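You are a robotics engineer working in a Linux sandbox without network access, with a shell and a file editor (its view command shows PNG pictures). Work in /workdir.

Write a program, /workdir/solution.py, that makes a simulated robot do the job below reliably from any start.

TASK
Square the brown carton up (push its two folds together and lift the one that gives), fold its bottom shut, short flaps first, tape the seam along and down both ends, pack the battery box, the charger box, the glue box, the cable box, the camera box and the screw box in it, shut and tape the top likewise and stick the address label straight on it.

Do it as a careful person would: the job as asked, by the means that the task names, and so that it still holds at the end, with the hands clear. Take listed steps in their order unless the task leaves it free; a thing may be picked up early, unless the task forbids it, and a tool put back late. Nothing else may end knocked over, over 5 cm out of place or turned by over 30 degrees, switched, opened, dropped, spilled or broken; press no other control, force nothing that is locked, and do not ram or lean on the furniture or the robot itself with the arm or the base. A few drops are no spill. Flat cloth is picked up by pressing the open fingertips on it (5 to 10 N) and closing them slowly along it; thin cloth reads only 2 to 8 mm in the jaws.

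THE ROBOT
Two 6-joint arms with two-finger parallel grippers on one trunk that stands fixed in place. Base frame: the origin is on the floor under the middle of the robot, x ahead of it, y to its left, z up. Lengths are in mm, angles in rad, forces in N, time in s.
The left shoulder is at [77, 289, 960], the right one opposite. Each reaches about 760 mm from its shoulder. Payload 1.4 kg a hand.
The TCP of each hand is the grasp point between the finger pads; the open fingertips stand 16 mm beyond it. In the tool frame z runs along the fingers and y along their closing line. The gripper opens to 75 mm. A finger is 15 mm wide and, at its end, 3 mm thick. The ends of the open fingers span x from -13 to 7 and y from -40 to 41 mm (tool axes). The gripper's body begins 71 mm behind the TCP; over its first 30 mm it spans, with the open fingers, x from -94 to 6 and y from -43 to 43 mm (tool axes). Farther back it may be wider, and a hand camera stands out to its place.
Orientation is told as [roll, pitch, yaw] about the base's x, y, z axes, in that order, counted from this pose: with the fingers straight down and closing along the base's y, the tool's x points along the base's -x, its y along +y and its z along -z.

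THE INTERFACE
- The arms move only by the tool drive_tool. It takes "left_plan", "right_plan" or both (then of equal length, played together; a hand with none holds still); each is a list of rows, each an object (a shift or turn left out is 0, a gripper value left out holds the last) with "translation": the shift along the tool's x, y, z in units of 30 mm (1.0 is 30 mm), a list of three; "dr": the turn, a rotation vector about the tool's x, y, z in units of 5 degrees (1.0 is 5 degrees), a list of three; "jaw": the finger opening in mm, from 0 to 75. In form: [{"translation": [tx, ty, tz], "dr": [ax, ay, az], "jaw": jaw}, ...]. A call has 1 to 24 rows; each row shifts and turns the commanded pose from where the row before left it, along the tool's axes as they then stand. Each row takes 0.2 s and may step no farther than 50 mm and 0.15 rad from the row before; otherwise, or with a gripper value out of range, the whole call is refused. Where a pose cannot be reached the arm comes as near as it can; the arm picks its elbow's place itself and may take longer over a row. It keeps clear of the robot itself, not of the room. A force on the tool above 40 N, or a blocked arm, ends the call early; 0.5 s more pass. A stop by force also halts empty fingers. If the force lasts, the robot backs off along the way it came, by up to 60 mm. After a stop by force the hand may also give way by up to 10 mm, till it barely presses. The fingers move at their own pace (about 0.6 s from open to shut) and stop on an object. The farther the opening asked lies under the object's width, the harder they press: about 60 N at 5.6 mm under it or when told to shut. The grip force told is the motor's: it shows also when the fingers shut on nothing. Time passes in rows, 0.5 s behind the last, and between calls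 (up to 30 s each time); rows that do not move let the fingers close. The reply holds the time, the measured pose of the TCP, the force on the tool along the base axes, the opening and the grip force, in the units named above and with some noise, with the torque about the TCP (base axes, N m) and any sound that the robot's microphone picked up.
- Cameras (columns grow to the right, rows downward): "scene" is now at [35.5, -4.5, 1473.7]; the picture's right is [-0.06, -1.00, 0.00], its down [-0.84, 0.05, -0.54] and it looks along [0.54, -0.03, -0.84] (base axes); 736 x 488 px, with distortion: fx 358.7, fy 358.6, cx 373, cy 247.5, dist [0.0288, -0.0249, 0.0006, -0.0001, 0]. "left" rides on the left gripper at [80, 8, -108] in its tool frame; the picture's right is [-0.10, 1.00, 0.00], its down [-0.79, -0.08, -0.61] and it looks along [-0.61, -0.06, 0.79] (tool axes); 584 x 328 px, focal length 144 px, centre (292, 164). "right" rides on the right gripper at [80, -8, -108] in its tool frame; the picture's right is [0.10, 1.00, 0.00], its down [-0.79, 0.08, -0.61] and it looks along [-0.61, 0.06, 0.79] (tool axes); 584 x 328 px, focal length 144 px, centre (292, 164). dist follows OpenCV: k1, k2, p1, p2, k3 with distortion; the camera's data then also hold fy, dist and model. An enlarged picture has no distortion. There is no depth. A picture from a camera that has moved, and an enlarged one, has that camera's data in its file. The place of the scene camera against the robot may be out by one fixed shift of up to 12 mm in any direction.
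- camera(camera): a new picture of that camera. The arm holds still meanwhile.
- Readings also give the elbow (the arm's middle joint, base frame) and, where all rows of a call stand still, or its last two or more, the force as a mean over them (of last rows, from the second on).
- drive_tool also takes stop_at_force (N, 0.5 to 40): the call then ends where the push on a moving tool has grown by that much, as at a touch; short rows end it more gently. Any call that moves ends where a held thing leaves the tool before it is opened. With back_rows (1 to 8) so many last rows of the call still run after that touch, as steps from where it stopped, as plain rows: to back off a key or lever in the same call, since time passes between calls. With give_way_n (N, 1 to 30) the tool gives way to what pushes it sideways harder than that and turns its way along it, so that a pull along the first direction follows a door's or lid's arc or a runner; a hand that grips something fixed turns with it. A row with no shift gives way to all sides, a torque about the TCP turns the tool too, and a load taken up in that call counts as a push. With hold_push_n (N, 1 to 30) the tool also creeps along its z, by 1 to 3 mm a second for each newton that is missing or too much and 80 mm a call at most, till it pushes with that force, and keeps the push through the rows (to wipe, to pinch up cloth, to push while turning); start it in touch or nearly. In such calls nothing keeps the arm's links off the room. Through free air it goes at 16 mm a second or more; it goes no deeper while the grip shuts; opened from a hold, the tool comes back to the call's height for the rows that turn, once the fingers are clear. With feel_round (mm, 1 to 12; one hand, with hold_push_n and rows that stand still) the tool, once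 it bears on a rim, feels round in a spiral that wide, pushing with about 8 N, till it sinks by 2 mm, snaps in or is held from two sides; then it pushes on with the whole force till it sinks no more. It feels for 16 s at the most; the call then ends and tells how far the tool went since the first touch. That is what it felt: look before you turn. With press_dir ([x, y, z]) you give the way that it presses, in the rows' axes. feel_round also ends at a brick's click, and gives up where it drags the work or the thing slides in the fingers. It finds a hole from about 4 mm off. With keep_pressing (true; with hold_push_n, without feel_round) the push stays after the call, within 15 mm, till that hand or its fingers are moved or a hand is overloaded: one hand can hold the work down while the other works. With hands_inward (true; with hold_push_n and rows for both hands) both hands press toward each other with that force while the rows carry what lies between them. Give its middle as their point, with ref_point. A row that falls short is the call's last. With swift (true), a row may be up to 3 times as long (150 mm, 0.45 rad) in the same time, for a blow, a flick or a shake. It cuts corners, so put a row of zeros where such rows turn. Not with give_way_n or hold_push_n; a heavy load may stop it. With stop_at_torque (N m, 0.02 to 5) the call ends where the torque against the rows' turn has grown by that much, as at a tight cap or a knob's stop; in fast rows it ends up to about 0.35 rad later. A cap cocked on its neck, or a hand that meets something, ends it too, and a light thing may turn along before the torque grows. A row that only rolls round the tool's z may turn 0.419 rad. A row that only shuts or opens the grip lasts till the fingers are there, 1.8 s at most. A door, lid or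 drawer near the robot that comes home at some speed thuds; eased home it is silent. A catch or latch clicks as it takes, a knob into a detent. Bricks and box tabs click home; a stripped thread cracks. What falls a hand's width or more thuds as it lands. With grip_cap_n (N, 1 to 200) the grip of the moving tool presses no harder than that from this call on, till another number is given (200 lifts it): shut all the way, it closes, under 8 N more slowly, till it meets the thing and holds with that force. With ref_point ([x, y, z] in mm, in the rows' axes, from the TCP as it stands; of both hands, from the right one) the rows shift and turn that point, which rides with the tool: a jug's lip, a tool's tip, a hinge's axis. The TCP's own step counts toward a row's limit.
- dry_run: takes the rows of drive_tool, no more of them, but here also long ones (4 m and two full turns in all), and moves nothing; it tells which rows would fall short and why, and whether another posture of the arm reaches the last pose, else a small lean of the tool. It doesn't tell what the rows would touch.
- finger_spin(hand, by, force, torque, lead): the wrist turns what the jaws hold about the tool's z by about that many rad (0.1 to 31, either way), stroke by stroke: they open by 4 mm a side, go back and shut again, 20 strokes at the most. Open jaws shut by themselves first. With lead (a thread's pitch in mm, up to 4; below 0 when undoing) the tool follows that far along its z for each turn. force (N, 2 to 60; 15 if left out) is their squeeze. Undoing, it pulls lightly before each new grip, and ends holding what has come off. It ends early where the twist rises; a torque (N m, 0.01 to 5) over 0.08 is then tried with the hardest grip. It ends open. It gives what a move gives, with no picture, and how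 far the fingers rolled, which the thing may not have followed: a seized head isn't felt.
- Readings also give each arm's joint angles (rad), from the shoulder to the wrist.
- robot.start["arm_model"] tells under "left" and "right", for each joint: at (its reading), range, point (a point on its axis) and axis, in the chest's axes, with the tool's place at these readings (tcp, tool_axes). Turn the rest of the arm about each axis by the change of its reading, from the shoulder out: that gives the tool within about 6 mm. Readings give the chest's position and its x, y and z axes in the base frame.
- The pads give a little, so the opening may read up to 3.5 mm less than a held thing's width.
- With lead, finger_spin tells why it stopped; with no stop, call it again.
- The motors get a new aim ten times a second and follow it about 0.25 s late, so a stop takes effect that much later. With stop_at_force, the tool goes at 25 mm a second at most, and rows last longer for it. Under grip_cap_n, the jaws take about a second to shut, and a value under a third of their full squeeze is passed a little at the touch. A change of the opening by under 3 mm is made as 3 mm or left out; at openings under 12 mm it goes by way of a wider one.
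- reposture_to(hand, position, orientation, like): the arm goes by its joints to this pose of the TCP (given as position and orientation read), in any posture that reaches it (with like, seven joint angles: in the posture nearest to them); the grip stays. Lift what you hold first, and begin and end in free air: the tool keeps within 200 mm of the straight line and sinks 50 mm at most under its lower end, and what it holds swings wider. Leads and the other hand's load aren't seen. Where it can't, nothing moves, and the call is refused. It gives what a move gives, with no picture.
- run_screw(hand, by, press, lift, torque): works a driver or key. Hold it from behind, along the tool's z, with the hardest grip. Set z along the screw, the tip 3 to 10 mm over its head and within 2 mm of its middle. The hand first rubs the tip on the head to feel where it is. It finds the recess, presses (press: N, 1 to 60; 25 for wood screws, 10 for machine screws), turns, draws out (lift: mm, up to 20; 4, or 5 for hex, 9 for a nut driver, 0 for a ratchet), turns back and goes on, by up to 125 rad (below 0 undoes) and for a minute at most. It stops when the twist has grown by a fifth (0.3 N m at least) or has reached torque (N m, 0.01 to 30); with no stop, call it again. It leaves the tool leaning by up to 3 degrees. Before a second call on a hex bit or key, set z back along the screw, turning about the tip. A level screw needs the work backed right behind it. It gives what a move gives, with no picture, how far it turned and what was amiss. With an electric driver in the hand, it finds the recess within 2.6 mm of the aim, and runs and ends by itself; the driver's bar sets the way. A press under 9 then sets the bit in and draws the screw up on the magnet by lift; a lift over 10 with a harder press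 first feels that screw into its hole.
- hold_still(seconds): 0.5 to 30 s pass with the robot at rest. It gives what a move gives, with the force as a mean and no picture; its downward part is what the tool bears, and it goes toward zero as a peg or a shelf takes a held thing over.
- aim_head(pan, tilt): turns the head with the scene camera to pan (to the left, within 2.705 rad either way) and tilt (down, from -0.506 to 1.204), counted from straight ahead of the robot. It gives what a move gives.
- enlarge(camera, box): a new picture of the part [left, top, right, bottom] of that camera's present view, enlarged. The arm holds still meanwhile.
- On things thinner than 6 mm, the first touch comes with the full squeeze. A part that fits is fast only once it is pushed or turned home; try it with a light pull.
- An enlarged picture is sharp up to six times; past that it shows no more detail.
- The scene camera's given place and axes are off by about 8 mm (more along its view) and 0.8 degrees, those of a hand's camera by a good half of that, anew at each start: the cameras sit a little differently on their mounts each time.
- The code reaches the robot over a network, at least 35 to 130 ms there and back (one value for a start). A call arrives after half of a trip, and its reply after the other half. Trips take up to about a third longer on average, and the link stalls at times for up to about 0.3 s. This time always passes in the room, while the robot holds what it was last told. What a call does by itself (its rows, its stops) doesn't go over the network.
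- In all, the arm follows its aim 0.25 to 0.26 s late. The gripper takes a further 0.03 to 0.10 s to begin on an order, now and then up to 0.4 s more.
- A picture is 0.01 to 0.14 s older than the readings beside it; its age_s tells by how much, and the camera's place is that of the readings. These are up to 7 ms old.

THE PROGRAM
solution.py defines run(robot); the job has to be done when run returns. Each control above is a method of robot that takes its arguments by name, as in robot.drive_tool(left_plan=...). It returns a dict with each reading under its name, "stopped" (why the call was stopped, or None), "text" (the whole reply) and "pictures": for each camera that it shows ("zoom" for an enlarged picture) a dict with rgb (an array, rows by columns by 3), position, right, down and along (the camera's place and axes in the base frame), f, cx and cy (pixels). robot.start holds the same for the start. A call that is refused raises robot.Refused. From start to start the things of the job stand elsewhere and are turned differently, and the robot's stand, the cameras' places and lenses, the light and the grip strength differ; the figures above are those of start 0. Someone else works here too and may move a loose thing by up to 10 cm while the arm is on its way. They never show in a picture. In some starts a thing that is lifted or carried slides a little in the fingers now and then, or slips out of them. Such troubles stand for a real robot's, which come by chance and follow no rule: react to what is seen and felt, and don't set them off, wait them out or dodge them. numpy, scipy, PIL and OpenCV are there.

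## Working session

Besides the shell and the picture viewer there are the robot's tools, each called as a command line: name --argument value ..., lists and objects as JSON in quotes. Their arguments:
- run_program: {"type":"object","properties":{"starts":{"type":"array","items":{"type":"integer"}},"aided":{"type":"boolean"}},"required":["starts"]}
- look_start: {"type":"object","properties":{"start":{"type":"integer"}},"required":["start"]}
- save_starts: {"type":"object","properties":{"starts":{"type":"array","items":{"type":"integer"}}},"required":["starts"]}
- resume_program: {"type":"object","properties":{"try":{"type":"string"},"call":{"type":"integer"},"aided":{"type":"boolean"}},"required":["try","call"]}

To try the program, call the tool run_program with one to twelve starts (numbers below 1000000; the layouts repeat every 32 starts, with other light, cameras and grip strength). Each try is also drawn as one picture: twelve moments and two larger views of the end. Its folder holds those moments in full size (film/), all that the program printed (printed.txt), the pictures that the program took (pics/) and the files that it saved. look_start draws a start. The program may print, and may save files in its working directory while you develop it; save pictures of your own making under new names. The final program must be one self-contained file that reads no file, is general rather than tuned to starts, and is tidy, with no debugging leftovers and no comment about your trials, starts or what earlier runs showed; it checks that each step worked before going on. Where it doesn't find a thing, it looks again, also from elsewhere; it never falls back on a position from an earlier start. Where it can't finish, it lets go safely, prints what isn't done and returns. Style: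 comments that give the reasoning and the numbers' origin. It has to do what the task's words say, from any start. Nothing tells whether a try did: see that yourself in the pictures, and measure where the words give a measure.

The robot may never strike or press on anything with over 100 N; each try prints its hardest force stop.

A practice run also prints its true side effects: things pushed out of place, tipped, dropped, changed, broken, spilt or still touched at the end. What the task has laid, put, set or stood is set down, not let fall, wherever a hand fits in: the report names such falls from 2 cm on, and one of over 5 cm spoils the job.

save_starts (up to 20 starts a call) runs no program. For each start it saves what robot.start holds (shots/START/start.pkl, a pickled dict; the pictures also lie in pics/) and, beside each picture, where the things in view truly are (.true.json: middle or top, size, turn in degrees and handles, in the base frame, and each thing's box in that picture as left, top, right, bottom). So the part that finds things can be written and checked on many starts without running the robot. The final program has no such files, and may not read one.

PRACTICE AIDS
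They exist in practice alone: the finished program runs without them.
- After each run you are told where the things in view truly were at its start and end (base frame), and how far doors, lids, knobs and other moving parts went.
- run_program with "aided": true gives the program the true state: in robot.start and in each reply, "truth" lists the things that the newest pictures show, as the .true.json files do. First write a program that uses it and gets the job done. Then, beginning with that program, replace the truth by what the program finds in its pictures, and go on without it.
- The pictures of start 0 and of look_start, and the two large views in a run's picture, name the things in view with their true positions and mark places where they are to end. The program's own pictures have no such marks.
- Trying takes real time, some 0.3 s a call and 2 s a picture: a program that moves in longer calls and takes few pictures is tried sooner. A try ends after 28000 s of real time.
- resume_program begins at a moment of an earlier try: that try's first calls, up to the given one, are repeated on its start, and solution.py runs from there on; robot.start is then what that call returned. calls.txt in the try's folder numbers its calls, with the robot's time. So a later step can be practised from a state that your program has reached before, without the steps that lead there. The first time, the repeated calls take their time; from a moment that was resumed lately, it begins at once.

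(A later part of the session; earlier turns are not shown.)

```bash
cd /workdir && cat src/core.py src/bot.py
```

```text
import functools
import itertools
import math
import re

import cv2
import numpy as np
from scipy.linalg import block_diag
from scipy.spatial.transform import Rotation

TABLE = 740.0
X, Y, Z = np.eye(3)
DOWN = np.diag([-1.0, 1.0, -1.0])
LEVEL = np.column_stack([-Z, Y, X])
HANDS = ("left", "right")
SIDE = {"left": 1.0, "right": -1.0}


def vec(*a):
    return np.array(a, float)


def both(of_hand):
    return {hand: of_hand(hand) for hand in HANDS}


def unit(v):
    return np.asarray(v, float) / np.linalg.norm(v)


def sin(degrees):
    return math.sin(math.radians(degrees))


def cos(degrees):
    return math.cos(math.radians(degrees))


def heading(v):
    return math.degrees(math.atan2(v[1], v[0]))


def turn(axis, degrees):
    return from_rotvec(axis * math.radians(degrees))


def rotvec(R):
    return Rotation.from_matrix(R).as_rotvec()


def from_rotvec(v):
    return cv2.Rodrigues(np.asarray(v, float))[0]


def leaning(yaw, forward, leftward, roll=0.0):
    """Fingers down, then leant forward and to the left of the heading yaw, then rolled about themselves."""
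    return turn(Z, yaw) @ turn(Y, -forward) @ turn(X, leftward) @ DOWN @ turn(Z, roll)


def compose(pose, inner):
    """A pose given in the frame of another."""
    return pose[0] + pose[1] @ inner[0], pose[1] @ inner[1]


def inverse(pose):
    return -pose[1].T @ pose[0], pose[1].T


def shifted(pose, by):
    return pose[0] + by, pose[1]


def wrap(degrees, period=360.0):
    return (degrees + period / 2) % period - period / 2


# The middle of the fingertips' ends, and their corner on the camera's side, in the tool frame.
TIP, TIP_CORNER = vec(-3, 0, 16), vec(7, 0, 16)
# Link lengths and joint ranges as robot.start["arm_model"] gives them.
UPPER, FORE, FORE_BEND = 264.0, math.hypot(245, 60), math.atan2(60, 245)
WRIST_LINK, TCP_FROM_WRIST = 74.0, vec(44.0, 0.0, 166.3)
LOW = np.array([-2.583, -1.536, 0.035, -1.536, 0.035, -2.059])
HIGH = np.array([3.019, 2.059, 3.054, 1.536, 3.107, 2.059])


def joints_for(hand, p, R):
    """The six joint angles that put the TCP at this pose, elbow up; None beyond the arm's length."""
    s = -SIDE[hand]
    w = p - R @ TCP_FROM_WRIST - vec(60, 300 * SIDE[hand], 960)
    yaw = math.atan2(w[1], w[0])
    M = from_rotvec(-yaw * Z) @ R
    z = M[:, 2]
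    swing = math.asin(np.clip(z[1], -1, 1))
    best = None
    for flip in (0, 1):
        pitch = math.atan2(-z[2], z[0]) + flip * math.pi
        sw = swing if not flip else wrap(math.pi - swing, 2 * math.pi)
        rest = (from_rotvec(pitch * Y) @ from_rotvec(sw * Z)).T @ M
        roll = math.atan2(rest[2, 1], rest[1, 1])
        r = math.hypot(w[0], w[1]) - 20 - WRIST_LINK * math.cos(pitch)
        h = w[2] + WRIST_LINK * math.sin(pitch)
        d = math.hypot(r, h)
        c = (d * d - UPPER ** 2 - FORE ** 2) / (2 * UPPER * FORE)
        if abs(c) > 1:
            continue
        bend = math.acos(c)
        shoulder = math.atan2(r, h) - math.atan2(FORE * math.sin(bend), UPPER + FORE * math.cos(bend))
        elbow = bend + FORE_BEND
        wrist = wrap(pitch - shoulder - elbow + math.pi / 2, 2 * math.pi)
        q = np.array([s * yaw, shoulder, elbow, wrist, math.pi / 2 - s * sw, s * roll])
        if best is None or slack(q) > slack(best):
            best = q
    return best


def slack(q):
    """Distance (rad) of the tightest joint from its end. An elbow within 0.4 rad of straight counts as at its end:
    there the readings no longer tell where the hand is."""
    if q is None:
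        return -1.0
    return float(min((q - LOW).min(), (HIGH - q).min(), q[2] - FORE_BEND - 0.4))


def reach(hand, p, R):
    return slack(joints_for(hand, p, R))


def pose_for(hand, q):
    s = -SIDE[hand]
    A = from_rotvec(s * q[0] * Z)
    pitch = q[1] + q[2] - math.pi / 2 + q[3]
    fore = q[1] + q[2] - FORE_BEND
    w = vec(20 + UPPER * math.sin(q[1]) + FORE * math.sin(fore) + WRIST_LINK * math.cos(pitch), 0,
            UPPER * math.cos(q[1]) + FORE * math.cos(fore) - WRIST_LINK * math.sin(pitch))
    R = A @ from_rotvec(pitch * Y) @ from_rotvec(s * (math.pi / 2 - q[4]) * Z) @ from_rotvec(s * q[5] * X) @ LEVEL
    return vec(60, 300 * SIDE[hand], 960) + A @ w + R @ TCP_FROM_WRIST, R


def read_pose(reply, hand):
    return np.array(reply[hand + "_position"], float), Rotation.from_euler("xyz", reply[hand + "_orientation"]).as_matrix() @ DOWN


def read_joints(reply, hand):
    return np.delete(np.array(reply[hand + "_joint angles"], float), 2)


def jacobian(hand, q):
    """Rows: TCP shift (m) and turn (rad) per rad of each joint."""
    p, R = pose_for(hand, q)
    cols = []
    for dq in np.eye(6) * 1e-5:
        p1, R1 = pose_for(hand, q + dq)
        cols.append(np.r_[(p1 - p) / 1000, rotvec(R1 @ R.T)] / 1e-5)
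    return np.array(cols).T


class Failed(Exception):
    """A step could not be done; the text says which."""


def blend(a, b, t):
    return a[0] + (b[0] - a[0]) * t, a[1] @ from_rotvec(rotvec(a[1].T @ b[1]) * t)


def apart(a, b):
    """Distance (mm) and angle (degrees) between two poses."""
    return float(np.linalg.norm(a[0] - b[0])), math.degrees(np.linalg.norm(rotvec(a[1].T @ b[1])))


# Each joint is a spring (N m per rad) with dry friction (the lag in rad at which it starts to move).
STIFFNESS = vec(80, 80, 80, 10, 10, 10)
EMPTY = np.zeros((0, 4))
TRIM_LIMIT = vec(20, 30, 30, 60, 60, 60) / 1000


def stiction(q):
    """The shoulder's friction grows with the load, that is with how far out the wrist is."""
    out = UPPER * math.sin(q[1]) + FORE * math.sin(q[1] + q[2] - FORE_BEND)
    return vec(4.5, 3.5 + 0.029 * abs(out), 9, 10, 9, 8) / 1000


class Arm:
    """One arm's wanted pose, and the command that makes the soft joints arrive there."""

    def __init__(self, hand, reply):
        self.hand = hand
        self.push = np.zeros(3)
        self.load = (0.0, np.zeros(3))
        self.point, self.carried = TIP, EMPTY
        self.zero, self.base = np.zeros(6), np.zeros(3)
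        self.restart(reply)

    def place(self, q):
        """Where the tool truly is at these joint readings."""
        p, R = pose_for(self.hand, q + self.zero)
        return p + self.base, R

    def joints(self, p, R):
        """The joint readings at which the tool truly has this pose."""
        q = joints_for(self.hand, p - self.base, R)
        return None if q is None else q - self.zero

    def calibrate(self, error):
        self.zero, self.base = np.radians(error[:6]), error[6:].copy()
        self.goal = self.place(self.q)

    def restart(self, reply):
        self.sent = read_pose(reply, self.hand)
        self.q = read_joints(reply, self.hand)
        self.goal = self.place(self.q)
        self.drag, self.trim, self.push = np.zeros(6), np.zeros((2, 6)), np.zeros(3)

    def lever(self, q, point):
        """Joint torques per newton along x, y and z at this point of the tool frame."""
        J = jacobian(self.hand, q)
        return J[:3].T + np.cross(J[3:].T, pose_for(self.hand, q)[1] @ point / 1000)

    def bend(self, q, push):
        """How far each joint's spring is wound up by the load and by a push at the working point."""
        if not self.load[0] and not np.any(push):
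            return np.zeros(6)
        return (self.lever(q, self.point) @ push + self.lever(q, self.load[1])[:, 2] * self.load[0]) / STIFFNESS

    def lead(self):
        """How far each joint's command runs ahead for friction; trim corrects it for either way."""
        return self.drag * stiction(self.q) + (self.trim[0] * (1 - self.drag) + self.trim[1] * (1 + self.drag)) / 2

    def command(self, pose, push):
        q = self.joints(*pose)
        if q is None:
            raise Failed(f"the {self.hand} hand cannot reach {np.round(pose[0])}")
        self.drag = np.clip(self.drag + (q - self.q) / 0.003, -1, 1)
        self.goal, self.q, self.push = pose, q, push
        return pose_for(self.hand, np.clip(q + self.lead() + self.bend(q, push), LOW + 0.004, HIGH - 0.004))


class Arms:
    """Both arms, driven through absolute poses (position, orientation matrix) in the base frame."""

    def __init__(self, robot):
        self.robot = robot
        self.reply, self.heard = robot.start, ""
        self.arm = {h: Arm(h, robot.start) for h in HANDS}

    def pose(self, hand):
        return self.arm[hand].place(read_joints(self.reply, hand))

    def reach(self, hand, pose):
        return slack(self.arm[hand].joints(*pose))

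    def goal(self, hand):
        return self.arm[hand].goal

    def width(self, hand):
        return float(self.reply[hand + "_width"])

    def lag(self, hand):
        """How far the working point is short of its goal."""
        return self.spot(hand, self.goal(hand)) - self.spot(hand)

    def play(self, paths, jaw=None, push=None, **options):
        """One pose a row for each hand, while the push (N) ramps to the given one."""
        count = len(next(iter(paths.values())))
        ramps = {h: (self.arm[h].push, np.array((push or {}).get(h, self.arm[h].push), float)) for h in paths}
        commands = [{h: self.arm[h].sent for h in paths}]
        for i in range(count):
            a = commands[-1]
            b = {h: self.arm[h].command(paths[h][i], f0 + (f1 - f0) * (i + 1) / count) for h, (f0, f1) in ramps.items()}
            # A row may be 50 mm and 8.6 degrees at most.
            n = max(1, *(math.ceil(max(d / 48, t / 8.4)) for d, t in (apart(a[h], b[h]) for h in paths)))
            commands += [{h: blend(a[h], b[h], (k + 1) / n) for h in paths} for k in range(n)]
        for first in range(0, len(commands) - 1, 24):
            self.send(commands[first:first + 25], jaw or {}, options)

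    def send(self, commands, jaw, options):
        """One call, from the first of these commands through the others."""
        plans = {}
        for hand in commands[0]:
            steps = [compose(inverse(a[hand]), b[hand]) for a, b in zip(commands, commands[1:])]
            plans[hand + "_plan"] = [{"translation": (p / 30).tolist(), "dr": (np.degrees(rotvec(R)) / 5).tolist()} for p, R in steps]
            if hand in jaw:
                plans[hand + "_plan"][0]["jaw"] = float(jaw[hand])
            self.arm[hand].sent = commands[-1][hand]
        self.reply = self.robot.drive_tool(**plans, **options)
        self.heard += " ".join(str(value) for key, value in self.reply.items() if "sound" in key or "heard" in key)
        short = {h: str(v) for h in commands[0] for k, v in self.reply.items() if k.startswith(h) and "out of reach" in k}
        if not short and not self.reply["stopped"]:
            return
        # After a stop the robot commands the pose it has come to; after a row that fell short, as much of that row as it could.
        for hand in commands[0]:
            self.arm[hand].restart(self.reply)
            if not self.reply["stopped"]:
                row = min(int(re.search(r"row (\d+)", text)[1]) for text in short.values())
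                missed = re.search(r"short by ([\d.]+) mm", short.get(hand, ""))
                last, earlier = commands[row][hand], commands[row - 1][hand]
                self.arm[hand].sent = blend(last, earlier, min(1, float(missed[1]) / max(apart(earlier, last)[0], 1e-3)) if missed else 0)
        raise Failed(f"a move was cut short ({self.reply['stopped'] or short})")

    def follow(self, ways, step=30.0, swing=7.0, rows=1, **options):
        """Go straight from pose to pose, at most step mm and swing degrees a row; hands keep in step."""
        paths = {h: [] for h in ways}
        last = {h: self.goal(h) for h in ways}
        for i in range(len(next(iter(ways.values())))):
            n = max(rows, *(math.ceil(max(d / step, t / swing) - 1e-6) for d, t in (apart(last[h], w[i]) for h, w in ways.items())))
            for h, w in ways.items():
                paths[h] += [blend(last[h], w[i], (k + 1) / n) for k in range(n)]
                last[h] = w[i]
        self.play(paths, **options)

    def line(self, hand, pose, jaw=None, push=None, **options):
        self.follow({hand: [pose]}, jaw=None if jaw is None else {hand: jaw},
                    push=None if push is None else {hand: push}, **options)

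    def together(self, pose_of, push_of=None, **options):
        """Both hands go straight to their poses; pose and push are functions of the hand."""
        self.follow(both(lambda hand: [pose_of(hand)]), push=push_of and both(push_of), **options)

    def shift(self, hand, by, **options):
        self.line(hand, shifted(self.goal(hand), by), **options)

    def arc(self, hand, stops, pace=1.0):
        """The poses, a row apart, as the joints turn evenly from one of these joint readings to the next."""
        path = []
        for a, b in zip(stops, stops[1:]):
            for n in itertools.count(max(1, int(np.abs(b - a).max() / 0.15))):
                leg = [self.arm[hand].place(a + (b - a) * k / n) for k in range(n + 1)]
                if all(d < 38 * pace and t < 7.2 * pace for d, t in map(apart, leg, leg[1:])):
                    break
            path += leg[1:]
        return path

    def settle(self, *hands, within=1.5, tries=4):
        """In free air: lead each joint on by what it still lacks."""
        for _ in range(tries):
            off = [h for h in hands if np.any(np.array(apart(self.pose(h), self.goal(h))) > (within, max(0.6, within / 2)))]
            if not off:
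                return
            for hand in off:
                arm = self.arm[hand]
                lack = arm.q - read_joints(self.reply, hand)
                lack[np.abs(lack) < (0.0015, 0.0015, 0.0015, 0.003, 0.003, 0.005)] = 0
                onward = lack * arm.drag > 0.9 * np.abs(lack)
                arm.trim += np.where(onward, lack, 0) * np.array([lack < 0, lack > 0])
                arm.trim = np.clip(arm.trim, -TRIM_LIMIT, TRIM_LIMIT)
                arm.drag = np.where(lack != 0, np.sign(lack), arm.drag)
            self.play({h: [self.goal(h)] for h in off})

    def spot(self, hand, pose=None):
        """Where the working point (fingertip, roller) is, now or at the given pose."""
        p, R = pose or self.pose(hand)
        return p + R @ self.arm[hand].point

    def hold(self, seconds):
        self.reply = self.robot.hold_still(seconds=seconds)

    def grip(self, hand, jaw, **options):
        self.play({hand: [self.goal(hand)]}, jaw={hand: jaw}, **options)
        return self.width(hand)
```

```bash
cd /workdir && cat src/things.py src/see.py src/find.py
```

```text
# ---------------------------------------------------------------- the things' shapes

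CORNERS = np.array(list(itertools.product((0, 1), repeat=3)), float)
# Length, width and height, in the order of packing.
BOXES = {"battery": (88, 52, 18), "charger": (72, 46, 34), "glue": (104, 30, 26),
         "cable": (84, 44, 24), "camera": (56, 42, 22), "screw": (58, 38, 20)}
# The carton: half its inner length and width, half a wall's height, flap length and card thickness.
HALF_LONG, HALF_WIDE, HALF_HIGH, FLAP, CARD = 120.0, 85.0, 51.0, 86.0, 3.6
# Height of the walls' middle when it rests on a long wall, the open top flaps, the other wall, the bottom.
MIDDLE = TABLE + vec(HALF_WIDE + CARD, HALF_HIGH + FLAP - 1, HALF_WIDE + CARD, HALF_HIGH + 1.5)
# Height of the shut flaps when the carton is upside down, and when it is upright.
TOP = {tipped: MIDDLE[tipped] + HALF_HIGH + 3 for tipped in (1, 3)}
WALLS, TIPPED = 3, 12
BOARD, BOARD_LEAN = (420.0, 297.0), 25.0
# The label juts 24 mm from its feeder; the fingertips take the first 12.
LABEL, LABEL_HEIGHT, LABEL_GRIP = (114.0, 76.0), 815.0, -45.0
# The tape gun, seen from above with the handle toward -x, from the middle of its bounding box.
ROLL, ROLL_RADIUS, HUB_RADIUS, ROLLER, HANDLE_Y = vec(36.5, 10, 0), 53.5, 37.0, vec(142.5, -49, 0), -17.0
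GUN_HEIGHT, GUN_WEIGHT, GUN_BALANCE = TABLE + 29, 4.4, vec(20, 0, 0)
# Tool poses in the gun's frame. Only with the camera toward the gun's head does the arm reach the whole seam.
CARRY_GRIP = vec(-70, HANDLE_Y, 0), leaning(0, 0, 0)
TAPE_GRIP = vec(-55, HANDLE_Y, 0), leaning(0, 0, 0, 180)


def block(low, high):
    return np.asarray(low, float) + CORNERS * np.subtract(high, low)


def on_table(state, height):
    """The pose of a thing whose state begins with x, y and yaw."""
    return vec(state[0], state[1], height), turn(Z, state[2])


def placed(parts, pose):
    return [part @ pose[1].T + pose[0] for part in parts]


def box_shape(name, state):
    """The white box shows against the table by its bright top alone, the others by their colour."""
    length, width, height = BOXES[name]
    material, foot = ("white", height) if name == "charger" else (name, 0)
    part = block((-length / 2, -width / 2, foot), (length / 2, width / 2, height))
    return [(material, p) for p in placed([part], on_table(state, TABLE))]


def label_shape(state):
    """The state is x, y, yaw and height."""
    half = vec(*LABEL, 0) / 2
    return [("white", p) for p in placed([block(-half, half)], on_table(state, state[3]))]


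def board_shape(state):
    half = BOARD[0] / 2
    foot, K = on_table(state, TABLE)
    return [("white", p) for p in placed([block((0, -half, 0), (3, half, BOARD[1]))], (foot, K @ turn(Y, BOARD_LEAN)))]


def gun_shape(pose):
    ring = np.array([(cos(a), sin(a), 0) for a in range(0, 360, 12)])
    roll, hub = np.vstack([ROLL + ROLL_RADIUS * ring + z * Z for z in (-24.5, 24.5)]), ROLL + HUB_RADIUS * ring + 24.5 * Z
    handle = block((-150, HANDLE_Y - 9.6, -16), (-22, HANDLE_Y + 9.6, 13.5))
    return list(zip(("tape", "red", "red"), placed([roll, hub, handle], pose)))


def finger_shape(pose):
    """The shut fingers as their own camera sees them: half widths along the tool's z, on the side toward it."""
    rungs = np.array([[(7, y, z), (7, -y, z)] for y, z in ((1.2, 10.1), (6.2, -16.5), (22.9, -56.7))])
    return [("black", p) for p in placed([np.vstack(rungs[:2]), np.vstack(rungs[1:])], pose)]


def carton_shape(state):
    """The state is x, y, yaw, the angle of the walls (0 flat, 90 square) and the flaps' angles (0 open,
    90 shut): left, back, right and front at the bottom, then at the top. The carton begins lying on its
    front wall, bottom toward -x; the last entry tells how often it has been tipped away from the robot."""
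    tipped = round(state[TIPPED])
    lean = 2 * HALF_WIDE * vec(0, -cos(state[3]), sin(state[3]))
    hinges = [vec(0, HALF_LONG, -HALF_WIDE), vec(0, HALF_LONG, -HALF_WIDE) + lean,
              vec(0, -HALF_LONG, -HALF_WIDE) + lean, vec(0, -HALF_LONG, -HALF_WIDE)]
    parts = []
    for side in range(4):
        start, run = hinges[side], hinges[(side + 1) % 4] - hinges[side]
        along = unit(run)
        out, high = np.cross(along, X), HALF_HIGH - (4 if side % 2 == 0 else 0)
        parts.append(start - high * X + CORNERS @ [2 * high * X, run, CARD * out])
        for end, angle in ((-1, state[4 + side]), (1, state[8 + side])):
            edge, face = end * cos(angle) * X - sin(angle) * out, end * sin(angle) * X + cos(angle) * out
            root = start + 3 * along + end * high * X + CARD / 2 * (out - face)
            parts.append(root + CORNERS @ [FLAP * edge, run - 6 * along, CARD * face])
    middle, K = on_table(state, MIDDLE[tipped])
    return [("card", p) for p in placed(parts, (middle, K @ turn(Y, 90 * tipped)))]


@functools.lru_cache(64)
def shape_of(name, *state):
    if name in BOXES:
        return box_shape(name, state)
    if name == "gun":
        return gun_shape(on_table(state, GUN_HEIGHT))
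    return {"carton": carton_shape, "label": label_shape, "board": board_shape}[name](state)


# ---------------------------------------------------------------- seeing

# Share of red and of blue in each material, after dividing by the table's grey; that takes out the
# camera's colour cast and the light. The white things are told by their brightness instead.
TINTS = {"card": (0.29, -0.29), "battery": (-0.19, -0.08), "glue": (0.03, 0.23), "cable": (-0.33, 0.39),
         "camera": (0.68, -0.37), "screw": (0.43, -0.58), "red": (0.72, -0.39), "tape": (0.5, -0.46)}

# How large the unknown errors may be (mm, degrees). The scene camera: shift and turn. An arm: the zeros
# of its joints and a shift. A hand's camera: shift and turn on its mount.
ERRORS = {"scene": vec(12, 12, 12, 0.8, 0.8, 0.8),
          **{hand: vec(0.4, 0.4, 0.7, 2.5, 1.3, 2, 10, 4, 3) for hand in HANDS},
          **{hand + " camera": vec(3, 3, 7, 0.3, 0.3, 0.3) for hand in HANDS}}


def moved(pose, error):
    """A pose shifted and turned along its own axes."""
    return pose[0] + pose[1] @ error[:3], pose[1] @ from_rotvec(np.radians(error[3:]))


def gun_in_hand(slip):
    """The gun's pose in the tool frame, after it has slipped so much from the taping grip."""
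    return compose(moved((np.zeros(3), np.eye(3)), slip), inverse(TAPE_GRIP))


def lookup(image, pixels):
    """The image between its pixels (whose middles lie at half numbers); NaN outside."""
    flat = (pixels.reshape(-1, pixels.shape[-2], 2) - 0.5).astype(np.float32)
    found = cv2.remap(image, flat[..., 0], flat[..., 1], cv2.INTER_LINEAR, borderValue=(np.nan,) * 4)
    return found.reshape(pixels.shape[:-1] + image.shape[2:])


class View:
    """One picture, and where things fall in it. world holds the states of things and the errors."""

    def __init__(self, picture, camera, reading):
        self.name, self.rgb = camera, picture["rgb"].astype(np.float32)
        self.pose = np.array(picture["position"]), np.column_stack([picture[k] for k in ("right", "down", "along")])
        self.focal, self.centre = vec(picture["f"], picture.get("fy", picture["f"])), vec(picture["cx"], picture["cy"])
        self.dist = picture.get("dist", np.zeros(5))
        self.q = {hand: read_joints(reading, hand) for hand in HANDS}
        if camera in HANDS:
            p, R = read_pose(reading, camera)
            self.mount = R.T @ (self.pose[0] - p), R.T @ self.pose[1]

    def camera(self, world):
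        if self.name not in HANDS:
            return moved(self.pose, world["scene"])
        return moved(compose(self.tool(self.name, world), self.mount), world[self.name + " camera"])

    def tool(self, hand, world):
        p, R = pose_for(hand, self.q[hand] + np.radians(world[hand][:6]))
        return p + world[hand][6:], R

    def shape(self, name, world):
        if name == "fingers":
            return finger_shape(self.tool(self.name, world))
        if name == "slip":
            return gun_shape(compose(self.tool("right", world), gun_in_hand(world["slip"])))
        return shape_of(name, *world[name])

    def pixels(self, points, world):
        """NaN for points behind the lens."""
        p, axes = self.camera(world)
        seen = (points - p) @ axes
        flat = seen[..., :2] / np.where(seen[..., 2:] > 15, seen[..., 2:], np.nan)
        k1, k2, p1, p2, k3 = self.dist
        r2 = np.minimum((flat ** 2).sum(-1, keepdims=True), 2.0)
        skew = 2 * (flat @ vec(p2, p1))[..., None] * flat + r2 * vec(p2, p1)
        return (flat * (1 + r2 * (k1 + r2 * (k2 + r2 * k3))) + skew) * self.focal + self.centre

    def table_grey(self, world):
        """The commonest colour among the nearly neutral ones where the table must be."""
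        spots = np.array([[(x, y, TABLE) for x in range(360, 700, 8)] for y in range(-560, 320, 8)])
        colours = lookup(self.rgb, np.nan_to_num(self.pixels(spots, world), nan=-9)).reshape(-1, 3)
        colours = colours[np.ptp(colours, axis=1) < 0.25 * colours.mean(1)]
        grey = np.median(colours, axis=0)
        return np.median(colours[np.abs(colours / grey - 1).max(1) < 0.3], axis=0)

    def balance(self, grey):
        relative = cv2.GaussianBlur(self.rgb, (0, 0), 0.6) / grey.astype(np.float32)
        self.light = relative.mean(2)
        self.tint = (relative[..., ::2] - self.light[..., None]) / (self.light[..., None] + 0.02)
        self.matches = {}

    def match(self, material):
        """1 where the picture has that material's colour, 0 on the table; NaN on the black gripper."""
        if material not in self.matches:
            if material == "red":
                # Red and blue together are short of green: that tells the gun's hub from its orange roll.
                like = np.clip((self.tint.sum(2) - 0.07) / 0.2, 0, 1) * (self.tint[..., 0] > 0.2)
            elif material in TINTS:
                tint = np.float32(TINTS[material])
                like = np.clip(1 - np.linalg.norm(self.tint - tint, axis=2) / np.linalg.norm(tint), 0, 0.8) / 0.8
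                like[self.light < 0.27] = np.nan
            elif material == "black":
                like = np.clip((0.85 - self.light) / 0.5, 0, 1)
            else:
                # White is about 1.6 times as bright as what lies round it, in a shadow too.
                like = np.log(np.clip(self.light, 0.5, 2)) / math.log(1.6)
            self.matches[material] = like.astype(np.float32)
        return self.matches[material]

    def likeliest(self, material):
        """Its match, but only where no material of a truly different colour fits better."""
        if material == "white":
            return np.clip((self.light - 1.1) / 0.45, 0, 1) * (np.linalg.norm(self.tint, axis=2) < 0.2)
        off = {other: np.linalg.norm(self.tint - np.float32(tint), axis=2) for other, tint in TINTS.items()}
        return np.nan_to_num(self.match(material)) * (off[material] < np.min(list(off.values()), axis=0) + 0.04)

    def outline(self, shape, world):
        """Points on the silhouette of a shape made of convex parts: their weights on the shape's corners,
        their pixels, the outward normals and the part that each belongs to."""
        corners = self.pixels(np.vstack([points for _, points in shape]), world)
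        cover, rows, first = np.zeros(self.rgb.shape[:2], np.uint8), [], 0
        materials = [material for material, _ in shape]
        for part, (material, points) in enumerate(shape):
            own = corners[first:first + len(points)]
            if np.all(np.abs(own) < 5000):
                hull = first + cv2.convexHull(own.astype(np.float32), returnPoints=False)[:, 0]
                cv2.fillConvexPoly(cover, np.round((corners[hull] - 0.5) * 16).astype(np.int32), 1 + materials.index(material), shift=4)
                for a, b in zip(hull, np.roll(hull, -1)):
                    step = corners[b] - corners[a]
                    count = min(int(np.linalg.norm(step) / 3), 24)
                    rows += [(a, b, (k + 0.5) / count, *unit(vec(step[1], -step[0])), part) for k in range(count)]
            first += len(points)
        rows = np.array(rows).reshape(-1, 6)
        mix = np.eye(first)[rows[:, 0].astype(int)] * (1 - rows[:, 2:3]) + np.eye(first)[rows[:, 1].astype(int)] * rows[:, 2:3]
        at, normal = self.pixels(mix @ np.vstack([points for _, points in shape]), world), rows[:, 3:5]
        part = rows[:, 5].astype(int)
        outside = lookup(cover.astype(np.float32), (at + 2.5 * normal)[None])[0] if len(rows) else np.zeros(0)
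        free = np.abs(outside - [1 + materials.index(materials[k]) for k in part]) > 0.9
        return mix[free], at[free], normal[free], part[free]

    def contrast(self, shape, part, at, normal):
        """How much more like its part's material the picture is just inside each point than just outside."""
        found = np.full(at.shape[:-1], np.nan, np.float32)
        for material in {material for material, _ in shape}:
            own = np.array([shape[k][0] == material for k in part], bool)
            if own.any():
                image, here, across = self.match(material), at[:, own], normal[own]
                found[:, own] = sum(lookup(image, here - d * across) - lookup(image, here + d * across) for d in (0.7, 1.8)) / 2
        return found

    def edges(self, shape, world, play):
        """Where the silhouette truly is: shifted as a whole by up to play mm, then point by point across.
        Gives the corner weights, normals and pixels of the points found, and how many could be expected."""
        mix, at, normal, part = self.outline(shape, world)
        if len(at) < 8:
            return mix[:0], normal[:0], at[:0], len(at)
        p, axes = self.camera(world)
        reach_px = min(play * self.focal[0] / max((shape[0][1].mean(0) - p) @ axes[:, 2], 60), 90)
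        if reach_px > 4:
            steps = np.linspace(-reach_px, reach_px, 2 * int(reach_px / 2) + 1)
            shifts, few = np.array(list(itertools.product(steps, steps))), slice(None, None, 1 + len(at) // 120)
            score = np.nan_to_num(self.contrast(shape, part[few], at[few] + shifts[:, None], normal[few])).mean(1)
            at = at + shifts[np.argmax(score * (1 - 0.15 * np.linalg.norm(shifts, axis=1) / reach_px))]
        across = np.arange(-1, 1.01, 1 / 12) * np.clip(reach_px / 2, 3, 12)
        strength = self.contrast(shape, part, at + across[:, None, None] * normal, normal)
        lit, strength = np.isfinite(strength[len(across) // 2]), np.nan_to_num(strength)
        best = strength.argmax(0)
        peak = np.maximum(strength - 0.6 * strength.max(0), 0) * (np.abs(across[:, None] - across[best]) < 2.5)
        good = (strength.max(0) > 0.3) & (best > 0) & (best < len(across) - 1)
        offset = (across @ peak)[good] / peak.sum(0)[good]
        return mix[good], normal[good], at[good] + offset[:, None] * normal[good], max(np.sum(lit | good), len(at) / 3)


def fit(world, views, names, free, plays):
    """Adjust the free entries of world, each within about the given spreads, till the named shapes' silhouettes
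    lie on the pictures' edges; once for each of the narrowing plays. Gives the share of the outline in view that
    was found."""
    spread = np.concatenate([np.pad(free[key], (0, len(world[key]) - len(free[key]))) for key in free])
    expected = np.concatenate([world[key] * (key not in ERRORS) for key in free])
    state = np.concatenate([world[key] for key in free])
    cuts, loose = np.cumsum([len(world[key]) for key in free])[:-1], np.flatnonzero(spread)

    def shapes(view, world):
        return [view.shape(name, world) for name in names if name != "fingers" or view.name in HANDS]

    def misses(state):
        trial = {**world, **dict(zip(free, np.split(state, cuts)))}
        corners = [np.vstack([points for _, points in sum(shapes(view, trial), [])]) for view in views]
        return np.concatenate([((view.pixels(mix @ own, trial) - at) * normal).sum(1)
                               for view, own, (mix, normal, at) in zip(views, corners, targets)])

    for play in plays:
        found = [[view.edges(shape, world, play) for shape in shapes(view, world)] for view in views]
        targets = [(block_diag(*[f[0] for f in row]), *(np.vstack([f[k] for f in row]) for k in (1, 2))) for row in found]
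        if sum(len(at) for _, _, at in targets) < 8:
            return 0.0
        for _ in range(3):
            miss = np.nan_to_num(misses(state), nan=99.0)
            slopes = np.nan_to_num([(misses(state + np.eye(len(state))[k] * 0.01) - miss) * 100 * spread[k] for k in loose]).T
            # Neighbouring points err together, so each counts as if it were 3 px unsure; outliers fade out.
            weight = 1 / (1 + (miss / max(0.7, 2 * np.median(np.abs(miss)))) ** 2) / 3 ** 2
            slopes = np.where(miss[:, None] == 99.0, 0, slopes)
            pull = slopes.T @ (weight * miss) + (state - expected)[loose] / spread[loose]
            state[loose] -= spread[loose] * np.linalg.solve(slopes.T @ (weight[:, None] * slopes) + np.eye(len(loose)), pull)
        world.update(zip(free, np.split(state.copy(), cuts)))
    return float(np.sum(np.abs(miss) < 2) / sum(f[3] for row in found for f in row))


# ---------------------------------------------------------------- finding things that may be anywhere

CELL = 3.0
# The table is 700 deep; its last part lies in the wall's shadow and holds nothing.
TABLE_USED = 620.0
GRID = np.stack(np.meshgrid(np.arange(120, 1100, CELL), np.arange(-1000, 650, CELL), 0.0, indexing="ij"), -1)[:, :, 0]


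def from_above(view, world, image, height):
    """The image as it would look from straight above, if all in it lay at this height."""
    return np.nan_to_num(lookup(image.astype(np.float32), view.pixels(GRID + height * Z, world)))


def paint(canvas, corners, grow=0):
    """Fill the convex hull of corners (column, row), grown by so many cells."""
    hull = cv2.convexHull(np.round(corners).astype(np.int32))
    cv2.fillConvexPoly(canvas, hull, 1)
    if grow:
        cv2.polylines(canvas, [hull], True, 1, 2 * grow)


def patches(mask, least):
    """The cells of each patch of at least so many square mm, the largest first."""
    count, number, stats, _ = cv2.connectedComponentsWithStats(mask.astype(np.uint8))
    areas = stats[:, cv2.CC_STAT_AREA] * CELL ** 2
    return [GRID[number == k][:, :2] for k in sorted(range(1, count), key=lambda k: -areas[k]) if areas[k] > least]


def find_table(view, world):
    """Near right and far left corner. The table stands square to the robot and is bluer than floor and wall."""
    warmth = cv2.GaussianBlur(view.tint[..., 0] - view.tint[..., 1], (0, 0), 1)
    mask = from_above(view, world, (warmth < 0.045) & (view.light > 0.6), TABLE) > 0.5
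    found = patches(cv2.morphologyEx(mask.astype(np.uint8), cv2.MORPH_OPEN, np.ones((11, 11))), 250 ** 2)
    if not found:
        raise Failed("the table is not in sight")
    x, y = np.vstack(found).T
    near = np.percentile([x[y == line].min() for line in np.unique(y)], 30)
    spans = np.array([(y[x == line].min(), y[x == line].max()) for line in np.unique(x)])
    return np.array([(near, np.percentile(spans[:, 0], 30)), (near + TABLE_USED, np.percentile(spans[:, 1], 60))])


def find_board(view, world):
    """Middle (x, y) and yaw of the instruction board's foot: the longest side of the white patch that faces the robot."""
    on_it = np.all((GRID[..., :2] > world["table"][0]) & (GRID[..., :2] < world["table"][1]), axis=2)
    white = on_it & (from_above(view, world, view.likeliest("white"), TABLE) > 0.4)
    found = patches(cv2.morphologyEx(white.astype(np.uint8), cv2.MORPH_CLOSE, np.ones((4, 4))), 130 ** 2)
    if not found:
        raise Failed("the instruction board is not in sight")
    hull = cv2.approxPolyDP(cv2.convexHull(found[0].astype(np.float32)), 8, True)[:, 0].astype(float)
    a, b = max(zip(hull, np.roll(hull, -1, 0)), key=lambda side: side[0][1] - side[1][1])
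    return vec(*(a + b) / 2, heading(a - b) - 90)


def search(view, world, name, known):
    """Slide and turn a thing's shape over the table to where its colours fill it and end at its outline; what
    the known things cover is left out. Gives that place and a score of at most 1."""
    def shape(yaw):
        return shape_of(name, 0, 0, yaw, *world[name][3:])

    covered = np.zeros(view.light.shape, np.uint8)
    for _, points in sum((view.shape(other, world) for other in known), []):
        corners = view.pixels(points, world)
        if np.all(np.abs(corners) < 5000):
            paint(covered, corners, 1)
    parts = shape(0)
    maps = {material: from_above(view, world, view.likeliest(material) * (1 - covered), points[:, 2].mean()) for material, points in parts}
    half = int(max(np.linalg.norm(points[:, :2], axis=1).max() for _, points in parts) / CELL) + 6
    allowed = np.all((GRID[..., :2] > world["table"][0]) & (GRID[..., :2] < world["table"][1]), axis=2)
    best = (None, -1.0)
    for yaw in range(-90, 270 if name == "gun" else 90, 5 if name == "carton" else 10):
        score = 0
        for material, image in maps.items():
            inner, outer = np.zeros((2, 2 * half + 1, 2 * half + 1), np.float32)
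            for points in (points for kind, points in shape(yaw) if kind == material):
                paint(inner, points[:, 1::-1] / CELL + half)
                paint(outer, points[:, 1::-1] / CELL + half, 5)
            rim = outer - inner
            score = score + cv2.filter2D(image, -1, inner / inner.sum() - 0.8 * rim / rim.sum()) * allowed / len(maps)
        if score.max() > best[1]:
            best = vec(*GRID[np.unravel_index(score.argmax(), score.shape)][:2], yaw), float(score.max())
    return best
```

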